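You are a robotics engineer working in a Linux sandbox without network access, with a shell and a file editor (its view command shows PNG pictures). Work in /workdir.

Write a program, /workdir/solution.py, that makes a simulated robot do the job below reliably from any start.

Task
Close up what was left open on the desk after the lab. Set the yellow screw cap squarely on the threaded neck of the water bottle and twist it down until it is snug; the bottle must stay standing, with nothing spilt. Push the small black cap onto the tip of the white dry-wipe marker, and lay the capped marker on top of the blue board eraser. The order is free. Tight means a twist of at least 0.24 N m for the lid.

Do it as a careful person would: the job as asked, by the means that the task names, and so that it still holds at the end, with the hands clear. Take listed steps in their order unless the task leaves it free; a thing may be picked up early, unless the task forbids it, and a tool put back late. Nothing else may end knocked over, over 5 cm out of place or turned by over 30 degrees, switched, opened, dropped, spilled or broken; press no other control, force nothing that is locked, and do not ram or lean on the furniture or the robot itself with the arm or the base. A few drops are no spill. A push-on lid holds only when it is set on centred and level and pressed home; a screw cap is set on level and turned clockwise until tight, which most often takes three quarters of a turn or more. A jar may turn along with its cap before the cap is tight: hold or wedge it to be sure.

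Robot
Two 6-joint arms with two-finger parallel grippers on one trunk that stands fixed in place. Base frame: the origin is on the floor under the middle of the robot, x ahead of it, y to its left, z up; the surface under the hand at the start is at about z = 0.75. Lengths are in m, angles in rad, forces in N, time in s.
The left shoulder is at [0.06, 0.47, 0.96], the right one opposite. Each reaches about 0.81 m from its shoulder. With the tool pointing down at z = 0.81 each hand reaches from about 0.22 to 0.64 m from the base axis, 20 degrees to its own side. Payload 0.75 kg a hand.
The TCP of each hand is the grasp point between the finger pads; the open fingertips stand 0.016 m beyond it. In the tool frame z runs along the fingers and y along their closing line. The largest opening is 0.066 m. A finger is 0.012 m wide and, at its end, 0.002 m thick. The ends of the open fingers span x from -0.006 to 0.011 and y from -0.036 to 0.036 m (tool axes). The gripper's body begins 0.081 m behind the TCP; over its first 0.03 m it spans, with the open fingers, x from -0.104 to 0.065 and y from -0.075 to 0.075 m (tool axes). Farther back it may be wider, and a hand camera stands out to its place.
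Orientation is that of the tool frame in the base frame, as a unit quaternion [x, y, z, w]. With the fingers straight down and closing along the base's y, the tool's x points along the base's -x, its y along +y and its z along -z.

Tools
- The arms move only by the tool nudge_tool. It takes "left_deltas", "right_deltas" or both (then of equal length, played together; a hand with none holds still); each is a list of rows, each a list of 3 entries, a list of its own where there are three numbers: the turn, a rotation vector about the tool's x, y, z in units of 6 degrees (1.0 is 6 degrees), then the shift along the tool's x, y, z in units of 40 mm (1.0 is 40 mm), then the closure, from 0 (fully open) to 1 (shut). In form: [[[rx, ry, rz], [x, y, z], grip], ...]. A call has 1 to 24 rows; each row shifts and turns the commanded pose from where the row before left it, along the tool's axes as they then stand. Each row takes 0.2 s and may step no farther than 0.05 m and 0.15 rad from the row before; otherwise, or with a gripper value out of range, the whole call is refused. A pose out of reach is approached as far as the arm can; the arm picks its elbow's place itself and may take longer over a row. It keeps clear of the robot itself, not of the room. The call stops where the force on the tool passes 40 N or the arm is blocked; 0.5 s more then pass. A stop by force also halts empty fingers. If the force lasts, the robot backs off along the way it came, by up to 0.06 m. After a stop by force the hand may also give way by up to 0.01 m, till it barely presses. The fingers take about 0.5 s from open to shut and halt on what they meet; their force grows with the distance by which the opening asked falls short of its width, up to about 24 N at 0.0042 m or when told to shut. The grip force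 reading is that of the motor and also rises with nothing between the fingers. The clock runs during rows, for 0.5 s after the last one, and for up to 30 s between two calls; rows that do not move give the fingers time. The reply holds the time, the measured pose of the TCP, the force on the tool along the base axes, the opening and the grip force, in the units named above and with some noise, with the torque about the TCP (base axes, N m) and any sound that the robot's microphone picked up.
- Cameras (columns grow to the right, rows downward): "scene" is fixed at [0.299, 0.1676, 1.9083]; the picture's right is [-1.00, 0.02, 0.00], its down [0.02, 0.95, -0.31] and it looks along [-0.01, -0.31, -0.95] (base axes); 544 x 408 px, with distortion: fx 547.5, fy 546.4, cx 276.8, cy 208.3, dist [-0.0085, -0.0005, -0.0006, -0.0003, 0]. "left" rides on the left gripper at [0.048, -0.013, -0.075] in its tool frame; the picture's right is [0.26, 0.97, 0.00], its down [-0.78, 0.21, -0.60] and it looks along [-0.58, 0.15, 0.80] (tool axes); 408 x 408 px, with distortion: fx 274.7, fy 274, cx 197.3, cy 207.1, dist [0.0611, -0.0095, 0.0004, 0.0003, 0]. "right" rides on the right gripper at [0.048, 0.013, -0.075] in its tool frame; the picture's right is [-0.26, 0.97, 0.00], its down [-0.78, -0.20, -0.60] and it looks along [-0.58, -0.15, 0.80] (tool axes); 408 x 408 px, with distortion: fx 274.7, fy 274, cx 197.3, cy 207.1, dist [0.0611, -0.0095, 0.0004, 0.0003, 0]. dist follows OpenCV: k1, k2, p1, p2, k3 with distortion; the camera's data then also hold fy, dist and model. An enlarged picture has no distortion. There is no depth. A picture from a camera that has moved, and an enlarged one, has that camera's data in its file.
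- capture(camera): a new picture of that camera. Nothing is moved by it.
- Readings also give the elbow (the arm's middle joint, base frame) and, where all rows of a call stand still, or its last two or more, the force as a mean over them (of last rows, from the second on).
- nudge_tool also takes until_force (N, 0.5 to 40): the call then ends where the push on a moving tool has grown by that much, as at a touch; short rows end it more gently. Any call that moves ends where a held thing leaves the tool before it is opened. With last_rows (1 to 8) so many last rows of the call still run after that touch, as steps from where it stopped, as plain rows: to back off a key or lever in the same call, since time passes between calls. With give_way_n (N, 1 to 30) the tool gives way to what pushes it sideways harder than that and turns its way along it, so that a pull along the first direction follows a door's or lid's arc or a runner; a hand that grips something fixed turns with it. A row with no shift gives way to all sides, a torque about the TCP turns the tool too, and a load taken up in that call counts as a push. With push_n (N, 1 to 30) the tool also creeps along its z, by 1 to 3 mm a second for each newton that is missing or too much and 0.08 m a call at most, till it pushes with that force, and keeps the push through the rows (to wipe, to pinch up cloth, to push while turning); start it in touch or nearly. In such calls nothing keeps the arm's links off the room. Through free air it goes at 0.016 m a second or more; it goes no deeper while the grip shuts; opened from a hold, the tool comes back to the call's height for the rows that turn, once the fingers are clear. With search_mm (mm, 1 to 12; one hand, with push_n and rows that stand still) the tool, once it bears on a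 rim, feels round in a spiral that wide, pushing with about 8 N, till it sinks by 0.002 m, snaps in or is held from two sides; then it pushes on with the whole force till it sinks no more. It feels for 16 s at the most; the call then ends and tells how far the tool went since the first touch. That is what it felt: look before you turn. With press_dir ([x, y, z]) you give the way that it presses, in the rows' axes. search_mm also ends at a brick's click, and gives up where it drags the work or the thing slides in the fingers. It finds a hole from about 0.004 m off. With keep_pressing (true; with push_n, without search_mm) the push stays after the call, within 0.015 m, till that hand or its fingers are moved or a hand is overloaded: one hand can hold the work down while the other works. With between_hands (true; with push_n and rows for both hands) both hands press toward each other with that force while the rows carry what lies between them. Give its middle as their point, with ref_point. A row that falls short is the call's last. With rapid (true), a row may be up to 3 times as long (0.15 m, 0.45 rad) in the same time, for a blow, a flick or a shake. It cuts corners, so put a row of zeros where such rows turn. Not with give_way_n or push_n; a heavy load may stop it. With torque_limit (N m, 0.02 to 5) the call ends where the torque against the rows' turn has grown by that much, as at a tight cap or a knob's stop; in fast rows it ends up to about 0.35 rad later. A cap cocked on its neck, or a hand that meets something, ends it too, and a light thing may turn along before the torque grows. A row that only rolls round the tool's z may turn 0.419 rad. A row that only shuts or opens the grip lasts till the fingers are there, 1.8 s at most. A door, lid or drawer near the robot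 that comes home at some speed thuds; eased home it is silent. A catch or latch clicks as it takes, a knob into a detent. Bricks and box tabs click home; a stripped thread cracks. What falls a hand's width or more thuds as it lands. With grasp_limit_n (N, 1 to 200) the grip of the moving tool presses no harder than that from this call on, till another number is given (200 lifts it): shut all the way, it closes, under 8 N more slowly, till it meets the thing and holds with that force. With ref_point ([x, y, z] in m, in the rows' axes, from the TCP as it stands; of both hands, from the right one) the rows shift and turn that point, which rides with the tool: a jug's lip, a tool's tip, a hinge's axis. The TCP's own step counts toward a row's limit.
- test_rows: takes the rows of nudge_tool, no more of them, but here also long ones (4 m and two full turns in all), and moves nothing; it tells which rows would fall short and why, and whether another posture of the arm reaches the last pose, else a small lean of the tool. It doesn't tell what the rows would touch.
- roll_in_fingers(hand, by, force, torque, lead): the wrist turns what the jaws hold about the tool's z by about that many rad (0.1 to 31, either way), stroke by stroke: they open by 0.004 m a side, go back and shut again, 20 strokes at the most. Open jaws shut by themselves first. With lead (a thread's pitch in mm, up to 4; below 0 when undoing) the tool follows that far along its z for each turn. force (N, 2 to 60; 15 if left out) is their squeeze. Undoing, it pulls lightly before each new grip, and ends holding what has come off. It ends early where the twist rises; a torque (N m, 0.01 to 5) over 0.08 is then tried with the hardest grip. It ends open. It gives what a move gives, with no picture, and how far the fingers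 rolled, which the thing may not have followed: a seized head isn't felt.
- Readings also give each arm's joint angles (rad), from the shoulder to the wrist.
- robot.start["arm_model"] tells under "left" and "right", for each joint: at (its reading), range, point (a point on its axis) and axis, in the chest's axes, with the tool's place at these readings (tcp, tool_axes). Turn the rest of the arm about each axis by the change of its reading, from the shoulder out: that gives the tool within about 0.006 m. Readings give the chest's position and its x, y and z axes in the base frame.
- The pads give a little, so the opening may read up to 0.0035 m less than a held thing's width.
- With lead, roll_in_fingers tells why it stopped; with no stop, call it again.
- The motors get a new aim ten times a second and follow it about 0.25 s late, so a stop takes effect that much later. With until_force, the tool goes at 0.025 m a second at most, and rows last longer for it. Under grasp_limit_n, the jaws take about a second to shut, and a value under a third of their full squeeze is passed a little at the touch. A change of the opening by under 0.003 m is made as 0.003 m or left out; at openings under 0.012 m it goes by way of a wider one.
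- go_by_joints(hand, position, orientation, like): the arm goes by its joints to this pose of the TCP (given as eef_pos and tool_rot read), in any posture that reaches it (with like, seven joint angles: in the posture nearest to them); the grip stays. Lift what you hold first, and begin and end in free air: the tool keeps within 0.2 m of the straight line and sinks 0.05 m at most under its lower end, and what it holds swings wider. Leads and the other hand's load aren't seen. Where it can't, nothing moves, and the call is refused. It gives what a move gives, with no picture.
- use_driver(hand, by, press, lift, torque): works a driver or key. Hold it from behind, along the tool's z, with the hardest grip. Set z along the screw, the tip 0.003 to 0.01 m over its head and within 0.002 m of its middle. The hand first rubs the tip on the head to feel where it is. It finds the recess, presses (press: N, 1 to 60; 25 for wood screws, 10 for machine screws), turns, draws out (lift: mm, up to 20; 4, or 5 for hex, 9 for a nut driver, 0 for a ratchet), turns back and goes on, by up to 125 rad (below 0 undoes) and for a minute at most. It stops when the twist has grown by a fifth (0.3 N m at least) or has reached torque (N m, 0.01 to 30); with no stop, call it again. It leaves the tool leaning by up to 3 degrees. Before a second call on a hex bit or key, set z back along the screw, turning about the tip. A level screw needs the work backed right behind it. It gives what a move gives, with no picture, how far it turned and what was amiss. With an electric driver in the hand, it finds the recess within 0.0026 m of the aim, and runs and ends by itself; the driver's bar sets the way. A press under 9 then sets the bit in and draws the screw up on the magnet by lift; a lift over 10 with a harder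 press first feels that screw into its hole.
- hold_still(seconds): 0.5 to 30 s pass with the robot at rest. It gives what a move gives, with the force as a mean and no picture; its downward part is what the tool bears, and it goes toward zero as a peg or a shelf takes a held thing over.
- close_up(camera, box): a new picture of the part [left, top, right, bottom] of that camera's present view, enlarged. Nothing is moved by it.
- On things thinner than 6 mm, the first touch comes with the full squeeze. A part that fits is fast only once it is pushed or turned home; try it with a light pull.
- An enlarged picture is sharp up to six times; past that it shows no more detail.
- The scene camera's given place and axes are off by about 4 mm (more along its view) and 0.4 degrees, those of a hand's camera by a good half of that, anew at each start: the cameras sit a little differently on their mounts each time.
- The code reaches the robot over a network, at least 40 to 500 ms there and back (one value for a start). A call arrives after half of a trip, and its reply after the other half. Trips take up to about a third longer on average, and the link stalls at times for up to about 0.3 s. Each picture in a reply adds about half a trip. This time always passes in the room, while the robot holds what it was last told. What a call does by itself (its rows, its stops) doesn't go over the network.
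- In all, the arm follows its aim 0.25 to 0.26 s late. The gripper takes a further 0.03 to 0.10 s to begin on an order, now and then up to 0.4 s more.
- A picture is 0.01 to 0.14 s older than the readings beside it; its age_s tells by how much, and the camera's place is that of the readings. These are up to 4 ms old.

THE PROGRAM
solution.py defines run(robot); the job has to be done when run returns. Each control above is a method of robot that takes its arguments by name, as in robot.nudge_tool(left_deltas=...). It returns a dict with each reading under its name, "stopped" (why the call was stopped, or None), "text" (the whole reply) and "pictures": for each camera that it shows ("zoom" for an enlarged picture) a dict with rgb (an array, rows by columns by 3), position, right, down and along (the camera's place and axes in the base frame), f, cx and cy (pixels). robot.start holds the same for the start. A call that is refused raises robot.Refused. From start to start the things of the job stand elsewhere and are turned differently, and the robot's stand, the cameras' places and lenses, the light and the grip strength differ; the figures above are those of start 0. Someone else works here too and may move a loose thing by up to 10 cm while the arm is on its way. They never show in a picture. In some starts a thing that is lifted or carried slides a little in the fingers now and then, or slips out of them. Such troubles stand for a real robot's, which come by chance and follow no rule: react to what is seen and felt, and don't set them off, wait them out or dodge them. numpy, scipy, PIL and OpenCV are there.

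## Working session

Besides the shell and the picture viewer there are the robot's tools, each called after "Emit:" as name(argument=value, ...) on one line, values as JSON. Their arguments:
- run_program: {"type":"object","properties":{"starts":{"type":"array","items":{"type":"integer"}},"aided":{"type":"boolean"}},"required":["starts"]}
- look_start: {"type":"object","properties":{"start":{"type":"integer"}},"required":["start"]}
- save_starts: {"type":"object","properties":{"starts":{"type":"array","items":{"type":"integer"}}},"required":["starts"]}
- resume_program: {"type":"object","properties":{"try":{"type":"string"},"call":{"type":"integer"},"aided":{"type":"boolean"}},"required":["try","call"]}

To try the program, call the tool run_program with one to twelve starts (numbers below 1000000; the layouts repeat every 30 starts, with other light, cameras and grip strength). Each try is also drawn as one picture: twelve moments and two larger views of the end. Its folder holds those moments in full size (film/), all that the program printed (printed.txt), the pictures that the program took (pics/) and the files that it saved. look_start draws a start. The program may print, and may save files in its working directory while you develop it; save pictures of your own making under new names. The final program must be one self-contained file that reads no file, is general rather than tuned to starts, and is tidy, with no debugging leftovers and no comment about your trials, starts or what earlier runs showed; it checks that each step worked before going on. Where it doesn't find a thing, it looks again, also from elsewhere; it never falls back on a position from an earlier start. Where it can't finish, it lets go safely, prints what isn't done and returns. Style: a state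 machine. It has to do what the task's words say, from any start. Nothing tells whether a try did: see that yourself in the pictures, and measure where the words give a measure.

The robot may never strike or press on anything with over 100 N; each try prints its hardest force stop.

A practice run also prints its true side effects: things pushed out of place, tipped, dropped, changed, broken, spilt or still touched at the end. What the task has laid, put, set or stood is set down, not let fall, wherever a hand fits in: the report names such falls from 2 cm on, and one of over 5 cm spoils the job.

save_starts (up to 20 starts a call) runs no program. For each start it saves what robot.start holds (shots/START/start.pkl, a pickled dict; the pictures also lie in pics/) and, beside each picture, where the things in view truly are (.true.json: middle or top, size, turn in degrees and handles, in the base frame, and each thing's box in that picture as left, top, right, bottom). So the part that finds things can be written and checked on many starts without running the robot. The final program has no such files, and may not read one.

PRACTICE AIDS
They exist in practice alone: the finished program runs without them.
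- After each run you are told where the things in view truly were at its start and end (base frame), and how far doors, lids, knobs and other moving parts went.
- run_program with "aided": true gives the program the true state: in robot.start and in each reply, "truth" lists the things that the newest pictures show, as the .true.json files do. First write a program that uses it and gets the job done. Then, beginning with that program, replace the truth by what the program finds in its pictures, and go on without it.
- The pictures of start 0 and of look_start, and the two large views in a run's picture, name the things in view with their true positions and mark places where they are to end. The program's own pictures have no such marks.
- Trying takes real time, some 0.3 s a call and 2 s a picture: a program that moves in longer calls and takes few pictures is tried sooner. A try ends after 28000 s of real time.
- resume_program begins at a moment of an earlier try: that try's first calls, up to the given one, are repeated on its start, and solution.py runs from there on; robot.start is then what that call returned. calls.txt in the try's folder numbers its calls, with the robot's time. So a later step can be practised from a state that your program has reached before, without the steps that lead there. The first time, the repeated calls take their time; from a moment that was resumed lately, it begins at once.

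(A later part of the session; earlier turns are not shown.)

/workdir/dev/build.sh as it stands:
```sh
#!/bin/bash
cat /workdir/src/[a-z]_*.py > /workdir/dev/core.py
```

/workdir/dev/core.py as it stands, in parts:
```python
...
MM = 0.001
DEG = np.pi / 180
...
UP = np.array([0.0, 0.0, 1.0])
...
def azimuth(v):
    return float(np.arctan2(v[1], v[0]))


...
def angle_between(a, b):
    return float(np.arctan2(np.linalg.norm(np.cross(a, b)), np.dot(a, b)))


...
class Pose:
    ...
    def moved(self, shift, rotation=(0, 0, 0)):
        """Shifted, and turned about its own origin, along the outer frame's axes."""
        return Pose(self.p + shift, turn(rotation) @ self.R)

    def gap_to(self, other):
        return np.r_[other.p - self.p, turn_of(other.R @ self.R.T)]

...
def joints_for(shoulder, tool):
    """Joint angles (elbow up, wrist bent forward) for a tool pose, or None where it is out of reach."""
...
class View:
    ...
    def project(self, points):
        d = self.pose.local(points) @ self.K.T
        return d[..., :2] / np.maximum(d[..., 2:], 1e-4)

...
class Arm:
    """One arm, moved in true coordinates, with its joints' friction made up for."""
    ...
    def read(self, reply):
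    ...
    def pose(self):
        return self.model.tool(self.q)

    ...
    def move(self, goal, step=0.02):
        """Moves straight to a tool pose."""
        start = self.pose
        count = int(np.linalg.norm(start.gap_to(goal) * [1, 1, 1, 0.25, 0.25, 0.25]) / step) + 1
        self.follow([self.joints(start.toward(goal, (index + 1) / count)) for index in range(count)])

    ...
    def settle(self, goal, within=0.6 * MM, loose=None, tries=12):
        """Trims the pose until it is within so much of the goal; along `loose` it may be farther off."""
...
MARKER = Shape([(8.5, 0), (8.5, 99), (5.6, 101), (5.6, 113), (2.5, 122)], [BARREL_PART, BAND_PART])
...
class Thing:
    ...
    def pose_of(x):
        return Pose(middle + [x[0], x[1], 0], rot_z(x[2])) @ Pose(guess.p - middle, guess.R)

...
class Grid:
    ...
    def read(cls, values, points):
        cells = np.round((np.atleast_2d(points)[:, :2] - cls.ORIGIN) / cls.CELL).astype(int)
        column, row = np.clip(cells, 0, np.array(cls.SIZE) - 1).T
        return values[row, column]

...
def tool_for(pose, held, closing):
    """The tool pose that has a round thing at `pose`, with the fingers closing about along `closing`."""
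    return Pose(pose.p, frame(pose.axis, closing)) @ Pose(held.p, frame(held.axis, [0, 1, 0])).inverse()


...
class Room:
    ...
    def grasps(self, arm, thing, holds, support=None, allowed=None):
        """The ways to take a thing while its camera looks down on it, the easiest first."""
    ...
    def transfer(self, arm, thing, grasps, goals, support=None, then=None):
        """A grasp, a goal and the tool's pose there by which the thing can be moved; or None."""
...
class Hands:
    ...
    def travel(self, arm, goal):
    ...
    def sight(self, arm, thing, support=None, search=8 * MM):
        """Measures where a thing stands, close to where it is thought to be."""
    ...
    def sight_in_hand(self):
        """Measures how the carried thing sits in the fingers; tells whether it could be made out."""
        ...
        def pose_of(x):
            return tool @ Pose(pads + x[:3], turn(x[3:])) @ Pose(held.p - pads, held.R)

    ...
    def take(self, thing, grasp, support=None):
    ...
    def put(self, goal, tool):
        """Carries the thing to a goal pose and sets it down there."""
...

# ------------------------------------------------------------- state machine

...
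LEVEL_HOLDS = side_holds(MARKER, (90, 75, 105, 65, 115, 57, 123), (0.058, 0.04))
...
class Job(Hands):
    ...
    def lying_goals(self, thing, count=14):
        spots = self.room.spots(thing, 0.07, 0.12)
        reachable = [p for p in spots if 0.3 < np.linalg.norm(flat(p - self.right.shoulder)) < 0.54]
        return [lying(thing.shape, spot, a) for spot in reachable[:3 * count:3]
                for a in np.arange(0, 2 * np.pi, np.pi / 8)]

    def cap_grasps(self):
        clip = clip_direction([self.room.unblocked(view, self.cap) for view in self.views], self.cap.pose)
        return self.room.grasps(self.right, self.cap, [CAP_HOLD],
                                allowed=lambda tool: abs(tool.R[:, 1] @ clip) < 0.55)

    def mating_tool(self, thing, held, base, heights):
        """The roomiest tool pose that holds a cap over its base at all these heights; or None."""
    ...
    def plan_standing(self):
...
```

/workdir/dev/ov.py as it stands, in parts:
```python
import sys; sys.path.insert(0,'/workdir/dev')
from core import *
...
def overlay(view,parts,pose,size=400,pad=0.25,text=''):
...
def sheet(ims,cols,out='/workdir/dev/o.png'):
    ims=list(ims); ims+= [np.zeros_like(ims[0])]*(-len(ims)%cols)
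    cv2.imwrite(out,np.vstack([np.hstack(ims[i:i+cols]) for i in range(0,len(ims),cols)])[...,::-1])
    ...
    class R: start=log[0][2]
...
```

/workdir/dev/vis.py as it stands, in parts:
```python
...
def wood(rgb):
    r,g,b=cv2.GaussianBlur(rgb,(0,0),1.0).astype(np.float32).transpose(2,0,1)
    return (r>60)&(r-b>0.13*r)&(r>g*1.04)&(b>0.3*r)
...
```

```bash
cd /workdir; cat > dev/h.py <<'E'
import sys; sys.path.insert(0,'/workdir/dev')
import contextlib, traceback, time, pickle, os, glob
import core
from core import *
import ov
np.set_printoptions(precision=2,suppress=True,linewidth=220)
SHAPES={n:v for n,v in vars(core).items() if isinstance(v,Shape)}
class Rec:
    def __init__(s,robot,start=None,base=0):
        s.r=robot; s.start=start or robot.start; s.log=[('start',{},s.start)]; s.Refused=robot.Refused; s.base=base; s.T={}; s.time=0
    def __getattr__(s,n):
        f=getattr(s.r,n)
        def g(**k):
            r=f(**k); s.log.append((n,k,r)); s.time=r.get('time',s.time)
            if 'truth' in r and r.get('pictures'): s.T={t['name']:t for t in r['truth']}
            x=extra(r) if n not in('close_up','capture') else []
            if x or r.get('stopped'): print('      !',s.n,r.get('stopped'),x)
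            return r
        return g
    @property
    def n(s): return s.base+len(s.log)-1
    def save(s): pickle.dump(s.log,open('log.pkl','wb'))
def extra(r):
    return [l for l in r['text'].split('\n') if not l.startswith(('left_','right_','chest','time','left joints','right joints','stops so far'))]
class P(pickle.Pickler):
    def persistent_id(s,o):
        if isinstance(o,Rec): return 'robot'
        if isinstance(o,DeskMap): return 'desk'
        if isinstance(o,Shape): return next(n for n,v in SHAPES.items() if v is o)
def load(path,robot):
    desk=pickle.load(open(os.path.dirname(path)+'/desk.pkl','rb'))
    class U(pickle.Unpickler):
        def persistent_load(s,i): return robot if i=='robot' else desk if i=='desk' else SHAPES[i]
    return U(open(path,'rb')).load()
def snapshot(job,state):
    r=job.robot
    if not os.path.exists('desk.pkl') and job.desk.wood.any(): pickle.dump(job.desk,open('desk.pkl','wb'))
    P(open(f'snap_{r.n}.pkl','wb')).dump((vars(job),state.__name__,r.start))
FITS=[]
def watch(robot):
    f0=core.fit_outline
    def fit(views,parts,pose_of,spread,search):
        f=f0(views,parts,pose_of,spread,search)
        if len(views)==1:
            FITS.append(ov.overlay(views[0],parts,f.pose,240,text=f'{robot.n} {f.in_sight:.2f} {f.agreed:.2f}'))
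            g=pose_of(np.zeros(len(spread))).gap_to(f.pose)
            print('      fit',robot.n,sys._getframe(1).f_code.co_name,g[:3]*1e3,g[3:]/DEG,'%.2f %.2f'%(f.in_sight,f.agreed))
        return f
    core.fit_outline=fit
    def wrapm(cls,name,after):
        f=getattr(cls,name)
        def g(s,*a,**k):
            n=robot.n; r=f(s,*a,**k); after(s,r,n,*a,**k); return r
        setattr(cls,name,g)
    def aft_settle(s,r,n,goal,*a,**k): show(s,goal,f'      settle {r} in {robot.n-n}')
    wrapm(Arm,'settle',aft_settle)
    def aft_take(s,r,n,q,camera,cov):
        if not r: print('      rejected sighting')
    wrapm(Arm,'take_in',aft_take)
    l0=Arm.look
    def look(s,around=None,width=None):
        b=s.pose; v=l0(s,around,width)
        if around is None: g=b.gap_to(s.pose); print('      look',robot.n,s.side,v.located,g[:3]*1e3,g[3:]/DEG)
        return v
    Arm.look=look
    wrapm(Arm,'grip',lambda s,r,n,o,*a,**k: o==0 and print('      grip',robot.n,s.opening,s.reply[s.side+'_finger_force']))
def desc(arm,t):
    q=joints_for(arm.shoulder,t); return 'p%s lean%.0f az%.0f q%s'%(t.p.round(3).tolist(),angle_between(t.axis,-UP)/DEG,azimuth(t.axis)/DEG,q[2:].round(1))
def show(A,goal=None,tag=''):
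    r=A.reply; s=A.side
    e='' if goal is None else f"err {goal.gap_to(A.pose)[:3]*1e3} {goal.gap_to(A.pose)[3:]/DEG}"
    print(tag,A.robot.n,e,'F',r[s+'_force'],'T',r[s+'_wrist_torque'],'w',r[s+'_width'])
NAMES={'marker':'dry-wipe marker','marker cap':'marker cap','screw cap':'lid','bottle':'water bottle','eraser':'board eraser'}
def tr(robot,*names,cam=None):
    if cam: robot.capture(camera=cam)
    for n in names or NAMES:
        t=robot.T.get(NAMES[n])
        if t: print('      truth',n,t['centre'],'yaw',t['yaw'],'tilt',t['tilt'],t['foot_top_z'])
def harness(cls=Job,resume=None,state=None,until=None,steps=200):
    def run(robot):
        robot=Rec(robot); t0=time.time()
        with open('out.txt','w',buffering=1) as f, contextlib.redirect_stdout(f):
            try:
                watch(robot)
                if resume:
                    d,name,robot.start=load('/workdir/runs/%s/snap_%d.pkl'%resume,robot); robot.base=resume[1]
                    job=cls.__new__(cls); vars(job).update(d); st=getattr(job,state or name)
                else: job=cls(robot); st=job.start
                for i in range(steps):
                    if st is None: break
                    if st.__name__!='decide': print('==',st.__name__,'call',robot.n,'t',robot.time,'real %.0f'%(time.time()-t0)); snapshot(job,st)
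                    if st.__name__==until: break
                    st=job.step(st)
                print('== end call',robot.n,'t',robot.time,'real %.0f'%(time.time()-t0))
            except Exception: traceback.print_exc(file=f)
            finally:
                robot.save()
                for k in range(0,len(FITS),35): ov.sheet(FITS[k:k+35],7,f'fits{k//35}.png')
    return run
E
python3 - <<'E'
p='/workdir/src/f_job.py'
s=open(p).read()
i=s.index('# ------------------------------------------------------------- state machine')
open(p,'w').write(s[:i])
open('/workdir/src/g_states.py','w').write(s[i:]+'''
    def step(self, state):
        try:
            return state()
        except (Setback, self.robot.Refused) as trouble:
            print(f"{state.__name__}: {trouble}")
            return None

    def decide(self):
        marker, room, arm = self.marker, self.room, self.right
        if marker.shape is MARKER:
            if marker.upright:
                return self.set_cap_on
            self.plan = self.plan_standing()
            if self.plan:
                return self.stand_marker
            self.plan = room.transfer(arm, marker, room.grasps(arm, marker, LEVEL_HOLDS), self.lying_goals(marker),
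                                      then=self.plan_standing)
            if self.plan:
                return self.turn_marker
        return None

    def turn_marker(self):
        self.carry_out(self.marker, self.plan)
        self.sight(self.right, self.marker)
        return self.decide

    def stand_marker(self):
        self.carry_out(self.marker, self.plan)
        return self.decide

    def hover(self, base, rim):
        """Brings the carried cap over the rim of its base; gives the tool pose for a height of the cap."""
        arm = self.right
        closing = self.mating_tool(self.carried, self.held, base, (rim - 0.02, rim + 0.03)).R[:, 1]

        def tool_at(height):
            return tool_for(base.pose.moved(UP * height), self.held, closing)

        self.travel(arm, tool_at(rim + 0.03))
        self.sight(arm, base)
        self.sight_in_hand()
        arm.move(tool_at(rim + 0.012), 0.006)
        self.sight(arm, base, search=3 * MM)
        arm.move(tool_at(rim + 5 * MM), 0.004)
        arm.settle(tool_at(rim + 4.5 * MM), 0.45 * MM, loose=UP)
        return tool_at

    def set_cap_on(self):
        self.take(self.cap, self.cap_grasps()[0])
        return self.press_cap

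    def press_cap(self):
        return None
''')
E
bash dev/build.sh; cat > solution.py <<'E'
import sys; sys.path.insert(0,'/workdir/dev')
from h import *
class Dev(Job):
    def carry_out(self,thing,plan):
        print('  pick',desc(self.right,plan[0].tool),'| put',desc(self.right,plan[2]))
        self.take(thing,plan[0]); tr(self.robot,thing.name); self.put(*plan[1:]); tr(self.robot,thing.name,cam='right'); print('  believed',thing.middle*1e3)
    def survey(self):
        r=super().survey()
        for t in self.room.things: print('  found',t.name,None if t.pose is None else t.middle*1e3)
        return r
run=harness(Dev)
E
```

```text
(no output)
```

Emit:
run_program(starts=[0], aided=true)

```text
start 0: the program ran to its end; ended at 125 s after 70 calls; force stops 0; side effects: none; picture: runs/014_start0/film.png
truly, at the start (base frame, m): dry-wipe marker middle [0.541, -0.073, 0.758], turned -45.0 degrees; board eraser middle [0.289, -0.225, 0.764], turned 99.0 degrees; water bottle middle [0.316, -0.365, 0.856], turned -38.0 degrees; microphone mute key middle [0.264, -0.539, 0.925], slid to -0.0 (shut 0.0, open 0.002); microphone head middle [0.264, -0.539, 0.87], turned to -0.0 degrees (shut 0.0, open 35.0); lid middle [0.241, -0.311, 0.756], turned -45.0 degrees
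truly, at the end (base frame, m): dry-wipe marker middle [0.515, -0.209, 0.811], turned 55.0 degrees; board eraser middle [0.289, -0.225, 0.764], turned 99.0 degrees; water bottle middle [0.316, -0.365, 0.856], turned -38.0 degrees; marker cap middle [0.383, -0.128, 0.767], turned -45.0 degrees; lid middle [0.241, -0.311, 0.756], turned -45.0 degrees; top left desk drawer middle [0.503, -0.165, 0.614], slid to 0.0 (shut 0.0, open 0.4); kit leaflet middle [0.386, -0.442, 0.751], its own corners [[0.296, -0.453, 0.75], [0.366, -0.531, 0.751], [0.476, -0.432, 0.75], [0.406, -0.354, 0.75]], 100% lying open; pen middle [0.534, -0.488, 0.765], turned -42.0 degrees; mobile phone middle [0.55, -0.479, 0.755], turned -45.0 degrees; microphone head middle [0.264, -0.539, 0.87], turned to -0.0 degrees (shut 0.0, open 35.0); microphone mute key middle [0.264, -0.539, 0.925], slid to -0.0 (shut 0.0, open 0.002); middle left desk drawer middle [0.503, -0.165, 0.465], slid to 0.0 (shut 0.0, open 0.4); desk microphone middle [0.264, -0.539, 0.8], turned -45.0 degrees
truly, parts that move: microphone mute key slides from 0 (shut) to 2 (open) mm: -0 at the start, -0 to -0 on the way, -0 at the end; microphone head turns from 0 (shut) to 35 (open) degrees: -0 at the start, -0 to -0 on the way, -0 at the end; monitor screen turns from 0 (shut) to 15 (open) degrees: -0 at the start, -0 to -0 on the way, -0 at the end; phone home key slides from 0 (shut) to 2 (open) mm: -0 at the start, -0 to -0 on the way, -0 at the end; top left desk drawer slides from 0 (shut) to 400 (open) mm: 0 at the start, 0 to 0 on the way, 0 at the end; middle left desk drawer slides from 0 (shut) to 400 (open) mm: 0 at the start, 0 to 0 on the way, 0 at the end
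```

```bash
cd /workdir; cat $(ls -d runs/* | tail -1)/out.txt
```

```text
== start call 0 t 0 real 0
== survey call 7 t 3.4 real 11
      fit 10 seat_camera [ 2.25  2.33 -0.04] [ 0.    0.01 -0.01] 1.00 0.84
      look 10 right True [-1.73 -5.28 -0.44] [-0.56  0.97  1.81]
      fit 12 seat_camera [ 2.25  2.34 -0.03] [ 0.02  0.01 -0.04] 1.00 1.00
      look 12 right True [-4.35  2.23  1.09] [ 0.21  0.22 -0.01]
      look 14 right True [-0.02  0.47 -1.23] [-0.11  0.01 -0.08]
      look 16 right True [-0.4   0.49  0.43] [-0.13  0.16 -0.12]
  found bottle [ 310.11 -367.81  856.5 ]
  found eraser [ 282.26 -227.05  764.  ]
  found screw cap [ 233.82 -313.32  756.5 ]
  found marker [533.15 -74.03 758.5 ]
  found marker cap [ 374.42 -128.95  767.  ]
== turn_marker call 16 t 27.9 real 40
  pick p[0.512, -0.095, 0.766] lean33 az45 q[1.5 0.2 0.3 2.8] | put p[0.536, -0.236, 0.766] lean33 az112 q[1.2 0.6 1.2 1.1]
      look 19 right True [ 2.24  0.71 -0.44] [ 0.14 -0.14 -0.25]
      fit 20 fit_resting [0.11 0.22 0.  ] [0.   0.   0.17] 0.89 0.74
      look 23 right True [ 0.26 -0.21  0.02] [-0.05 -0.12  0.13]
      fit 24 fit_resting [ 0.04 -0.02  0.  ] [ 0.    0.   -0.02] 0.86 0.71
      settle True in 3 28 err [0.1  0.25 0.6 ] [-0.   -0.04 -0.14] F [-4.4, -5.0, 5.3] T [-0.2, 0.4, 0.07] w 0.033
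      grip 29 0.0158 24.1
      fit 31 sight_in_hand [ 0.19 -0.11 -2.93] [ 1.62 -1.53 -0.01] 0.68 0.69
      truth marker [0.54, -0.073, 0.798] yaw -45.0 tilt 90 [0.786, 0.81]
      look 33 right True [-0.65  0.7   0.08] [-0.    0.12  0.08]
      fit 34 sight_in_hand [-0.5  -0.42  1.5 ] [-4.48 -1.77 -0.44] 0.78 0.73
      settle True in 0 35 err [ 0.24  0.5  -0.8 ] [ 0.02 -0.02 -0.12] F [-20.1, -5.7, 4.5] T [-0.15, -0.16, -0.08] w 0.0158
      truth marker [0.532, -0.207, 0.758] yaw 23.0 tilt 90 [0.747, 0.77]
  believed [ 524.51 -207.78  758.5 ]
      look 40 right True [ 0.31 -0.27  0.23] [-0.   -0.23 -0.05]
      fit 41 fit_resting [0.52 0.93 0.  ] [0.   0.   0.41] 0.90 0.73
== stand_marker call 41 t 68.4 real 98
  pick p[0.522, -0.201, 0.766] lean35 az-67 q[ 1.  -0.6  1.4 -1.1] | put p[0.512, -0.214, 0.818] lean55 az120 q[ 1.1  0.9  1.5 -2.2]
      look 46 right True [ 0.23  0.1  -0.1 ] [-0.08  0.01  0.02]
      fit 47 fit_resting [ 0.53 -2.15  0.  ] [ 0.    0.   -0.18] 0.85 0.82
      settle True in 2 50 err [-0.55  0.08 -0.39] [-0.22  0.08 -0.27] F [-0.8, -0.7, 3.0] T [-0.09, 0.22, -0.15] w 0.0328
      grip 51 0.0158 23.7
      fit 53 sight_in_hand [ 0.87  1.51 -5.57] [4.25 1.77 0.95] 0.70 0.74
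      truth marker [0.531, -0.208, 0.802] yaw 23.0 tilt 90 [0.791, 0.814]
      look 57 right True [ 0.27 -0.95 -1.01] [-0.03 -0.16 -0.08]
      fit 58 sight_in_hand [ 0.1  -3.02 -3.94] [-2.01 -0.23 -0.  ] 0.64 0.87
      settle True in 1 60 err [ 0.37 -0.23 -1.34] [-0.04  0.1  -0.16] F [-10.2, -1.4, 3.5] T [-0.18, -0.15, -0.12] w 0.0156
      truth marker [0.515, -0.209, 0.811] yaw 55.0 tilt 0 [0.75, 0.872]
  believed [ 507.65 -208.34  811.  ]
== set_cap_on call 64 t 113.0 real 158
      look 69 right True [-0.35 -0.82  0.03] [ 0.02 -0.    0.01]
      fit 70 fit_resting [-0.37  0.14  0.  ] [0. 0. 0.] 1.00 0.53
set_cap_on: the marker cap is not where it was
== end call 70 t 122.7 real 170
```

View /workdir/runs/014_start0/fits0.png

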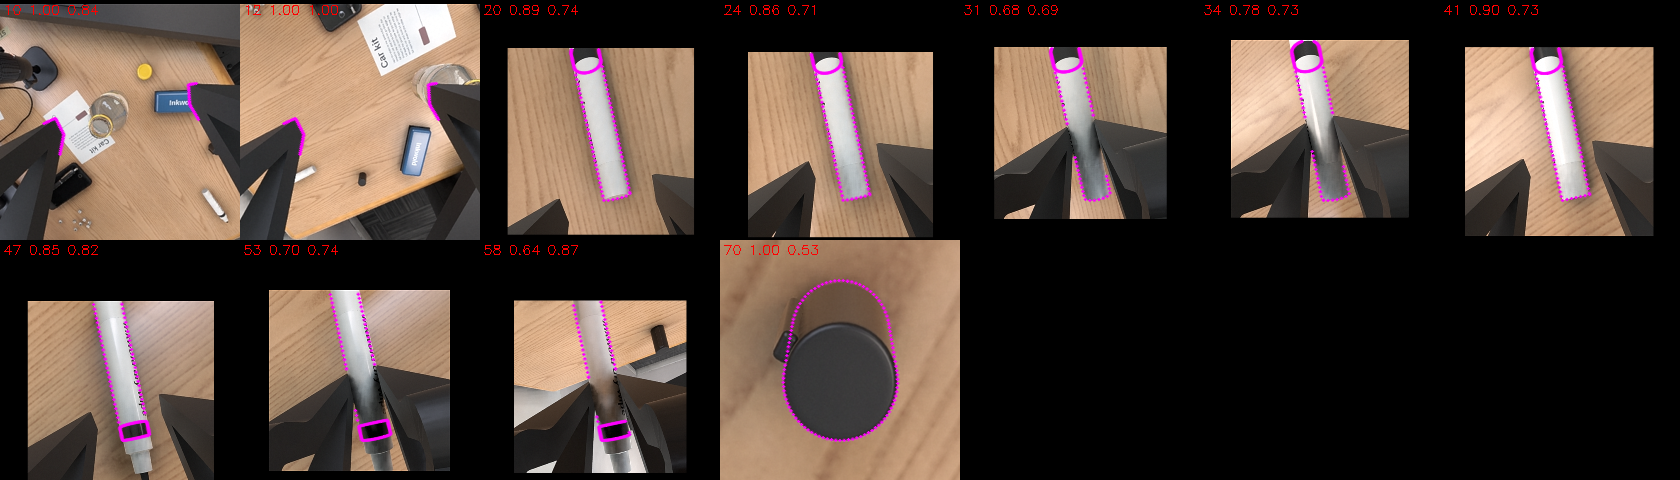

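```bash
cd /workdir/dev; cat > replay.py <<'E'
"""offline replay of a logged run; collects the fits"""
from h import *
class Player:
    class Refused(Exception): pass
    def __init__(s,log,i=1): s.log=log; s.i=i; s.start=log[0][2]
    def __getattr__(s,n):
        def g(**k):
            if s.i>=len(s.log): raise EOFError
            m,kk,r=s.log[s.i]
            while m=='capture' and n!='capture': s.i+=1; m,kk,r=s.log[s.i]
            assert m==n,(s.i,m,n); s.i+=1; return r
        return g
E
cat > t_prof.py <<'E'
from replay import *
import io
log=pickle.load(open('/workdir/runs/014_start0/log.pkl','rb'))
robot=Rec(Player(log)); got=[]
f0=core.fit_outline
def fit(views,parts,pose_of,spread,search):
    f=f0(views,parts,pose_of,spread,search)
    if len(views)==1: got.append((robot.r.i-1,views[0],pose_of(np.zeros(len(spread))),f.pose))
    return f
core.fit_outline=fit
job=Job(robot); st=job.start
try:
    while st: st=job.step(st)
except (EOFError,AssertionError) as e: print(repr(e))
pickle.dump(got,open('got.pkl','wb'))
print([g[0] for g in got])
E
python3 t_prof.py; cat > t_prof2.py <<'E'
from h import *
got=pickle.load(open('got.pkl','rb')); ims=[]
for n,v,p0,p in got:
    if n not in(20,24,41,47,53,58,31): continue
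    if n in(53,58,31): p=p0
    # unrolled picture: along axis x across
    s=np.arange(-5,128,0.1)*MM; w=np.arange(-13,13,0.1)*MM
    P=p.p+s[None,:,None]*p.axis; eye=v.pose.p-P; ac=np.cross(p.axis,eye); ac/=np.linalg.norm(ac,axis=-1,keepdims=True)
    u=v.project(P+w[:,None,None]*ac).astype(np.float32)
    im=cv2.remap(v.rgb,u[...,0],u[...,1],cv2.INTER_CUBIC)
    for y in (45,215): im[y,::8]=(255,0,255)
    for x in range(0,130,10): im[:12,50+x*10]=(255,0,0)
    cv2.putText(im,str(n),(3,30),0,0.7,(255,0,0),2); ims.append(im)
cv2.imwrite('o.png',np.vstack(ims)[...,::-1])
E
python3 t_prof2.py
```

```text
set_cap_on: the marker cap is not where it was
[10, 12, 20, 24, 31, 34, 41, 47, 53, 58, 70]
```

View /workdir/dev/o.png

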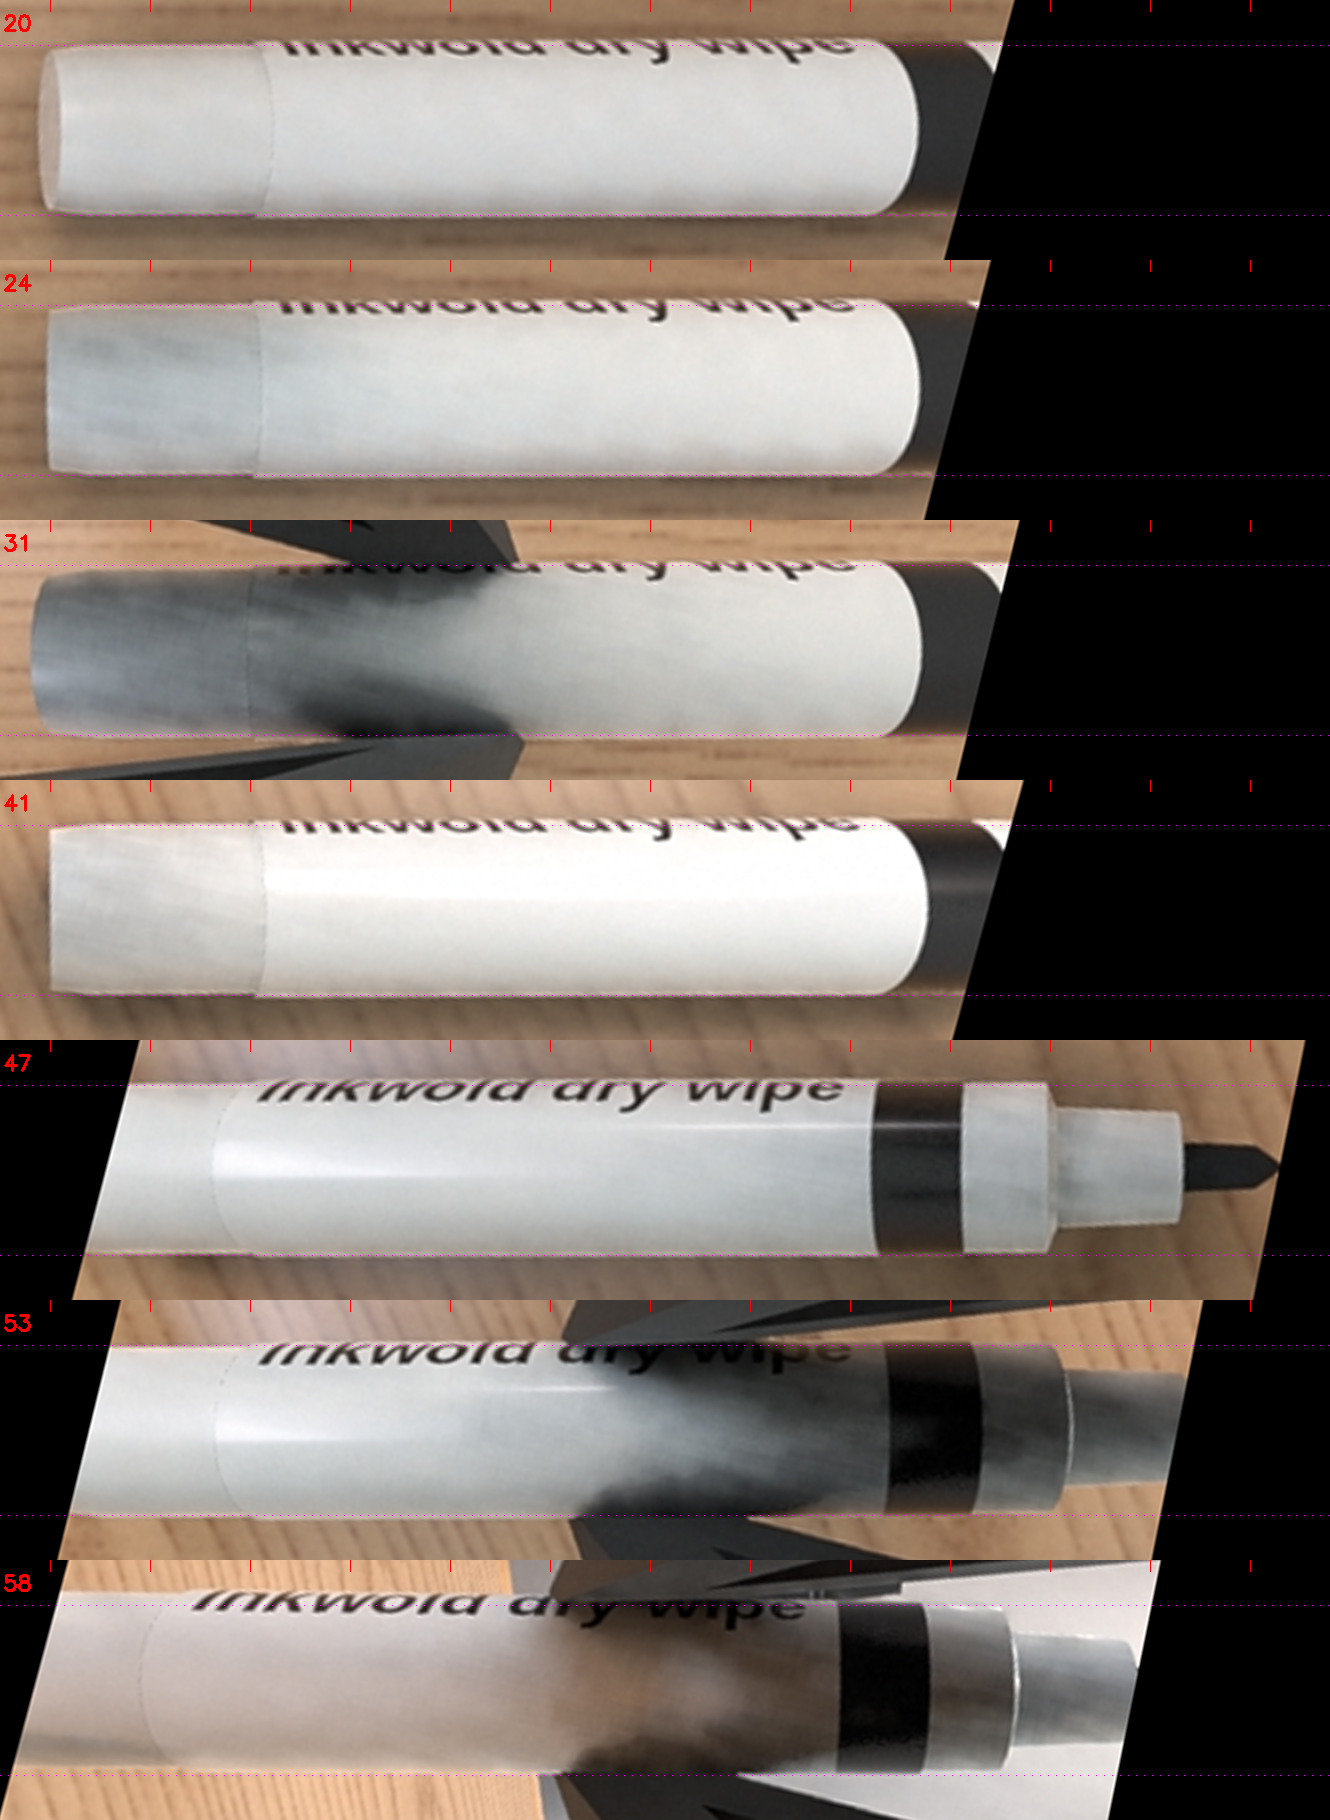

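```bash
cd /workdir/dev; cat > t_prof3.py <<'E'
from h import *
got={g[0]:g for g in pickle.load(open('got.pkl','rb'))}; rows=[]
for a,b in((31,34),(53,58)):
    A,B=(cv2.resize(got[n][1].rgb[:,80:330],None,fx=2,fy=2,interpolation=cv2.INTER_CUBIC) for n in(a,b))
    g=lambda im:cv2.cvtColor(im,cv2.COLOR_RGB2GRAY)
    rows.append(np.hstack([A,B,np.dstack([g(A),g(B),g(B)])]))
cv2.imwrite('o.png',np.vstack(rows)[...,::-1])
E
python3 t_prof3.py
```

```text
(no output)
```

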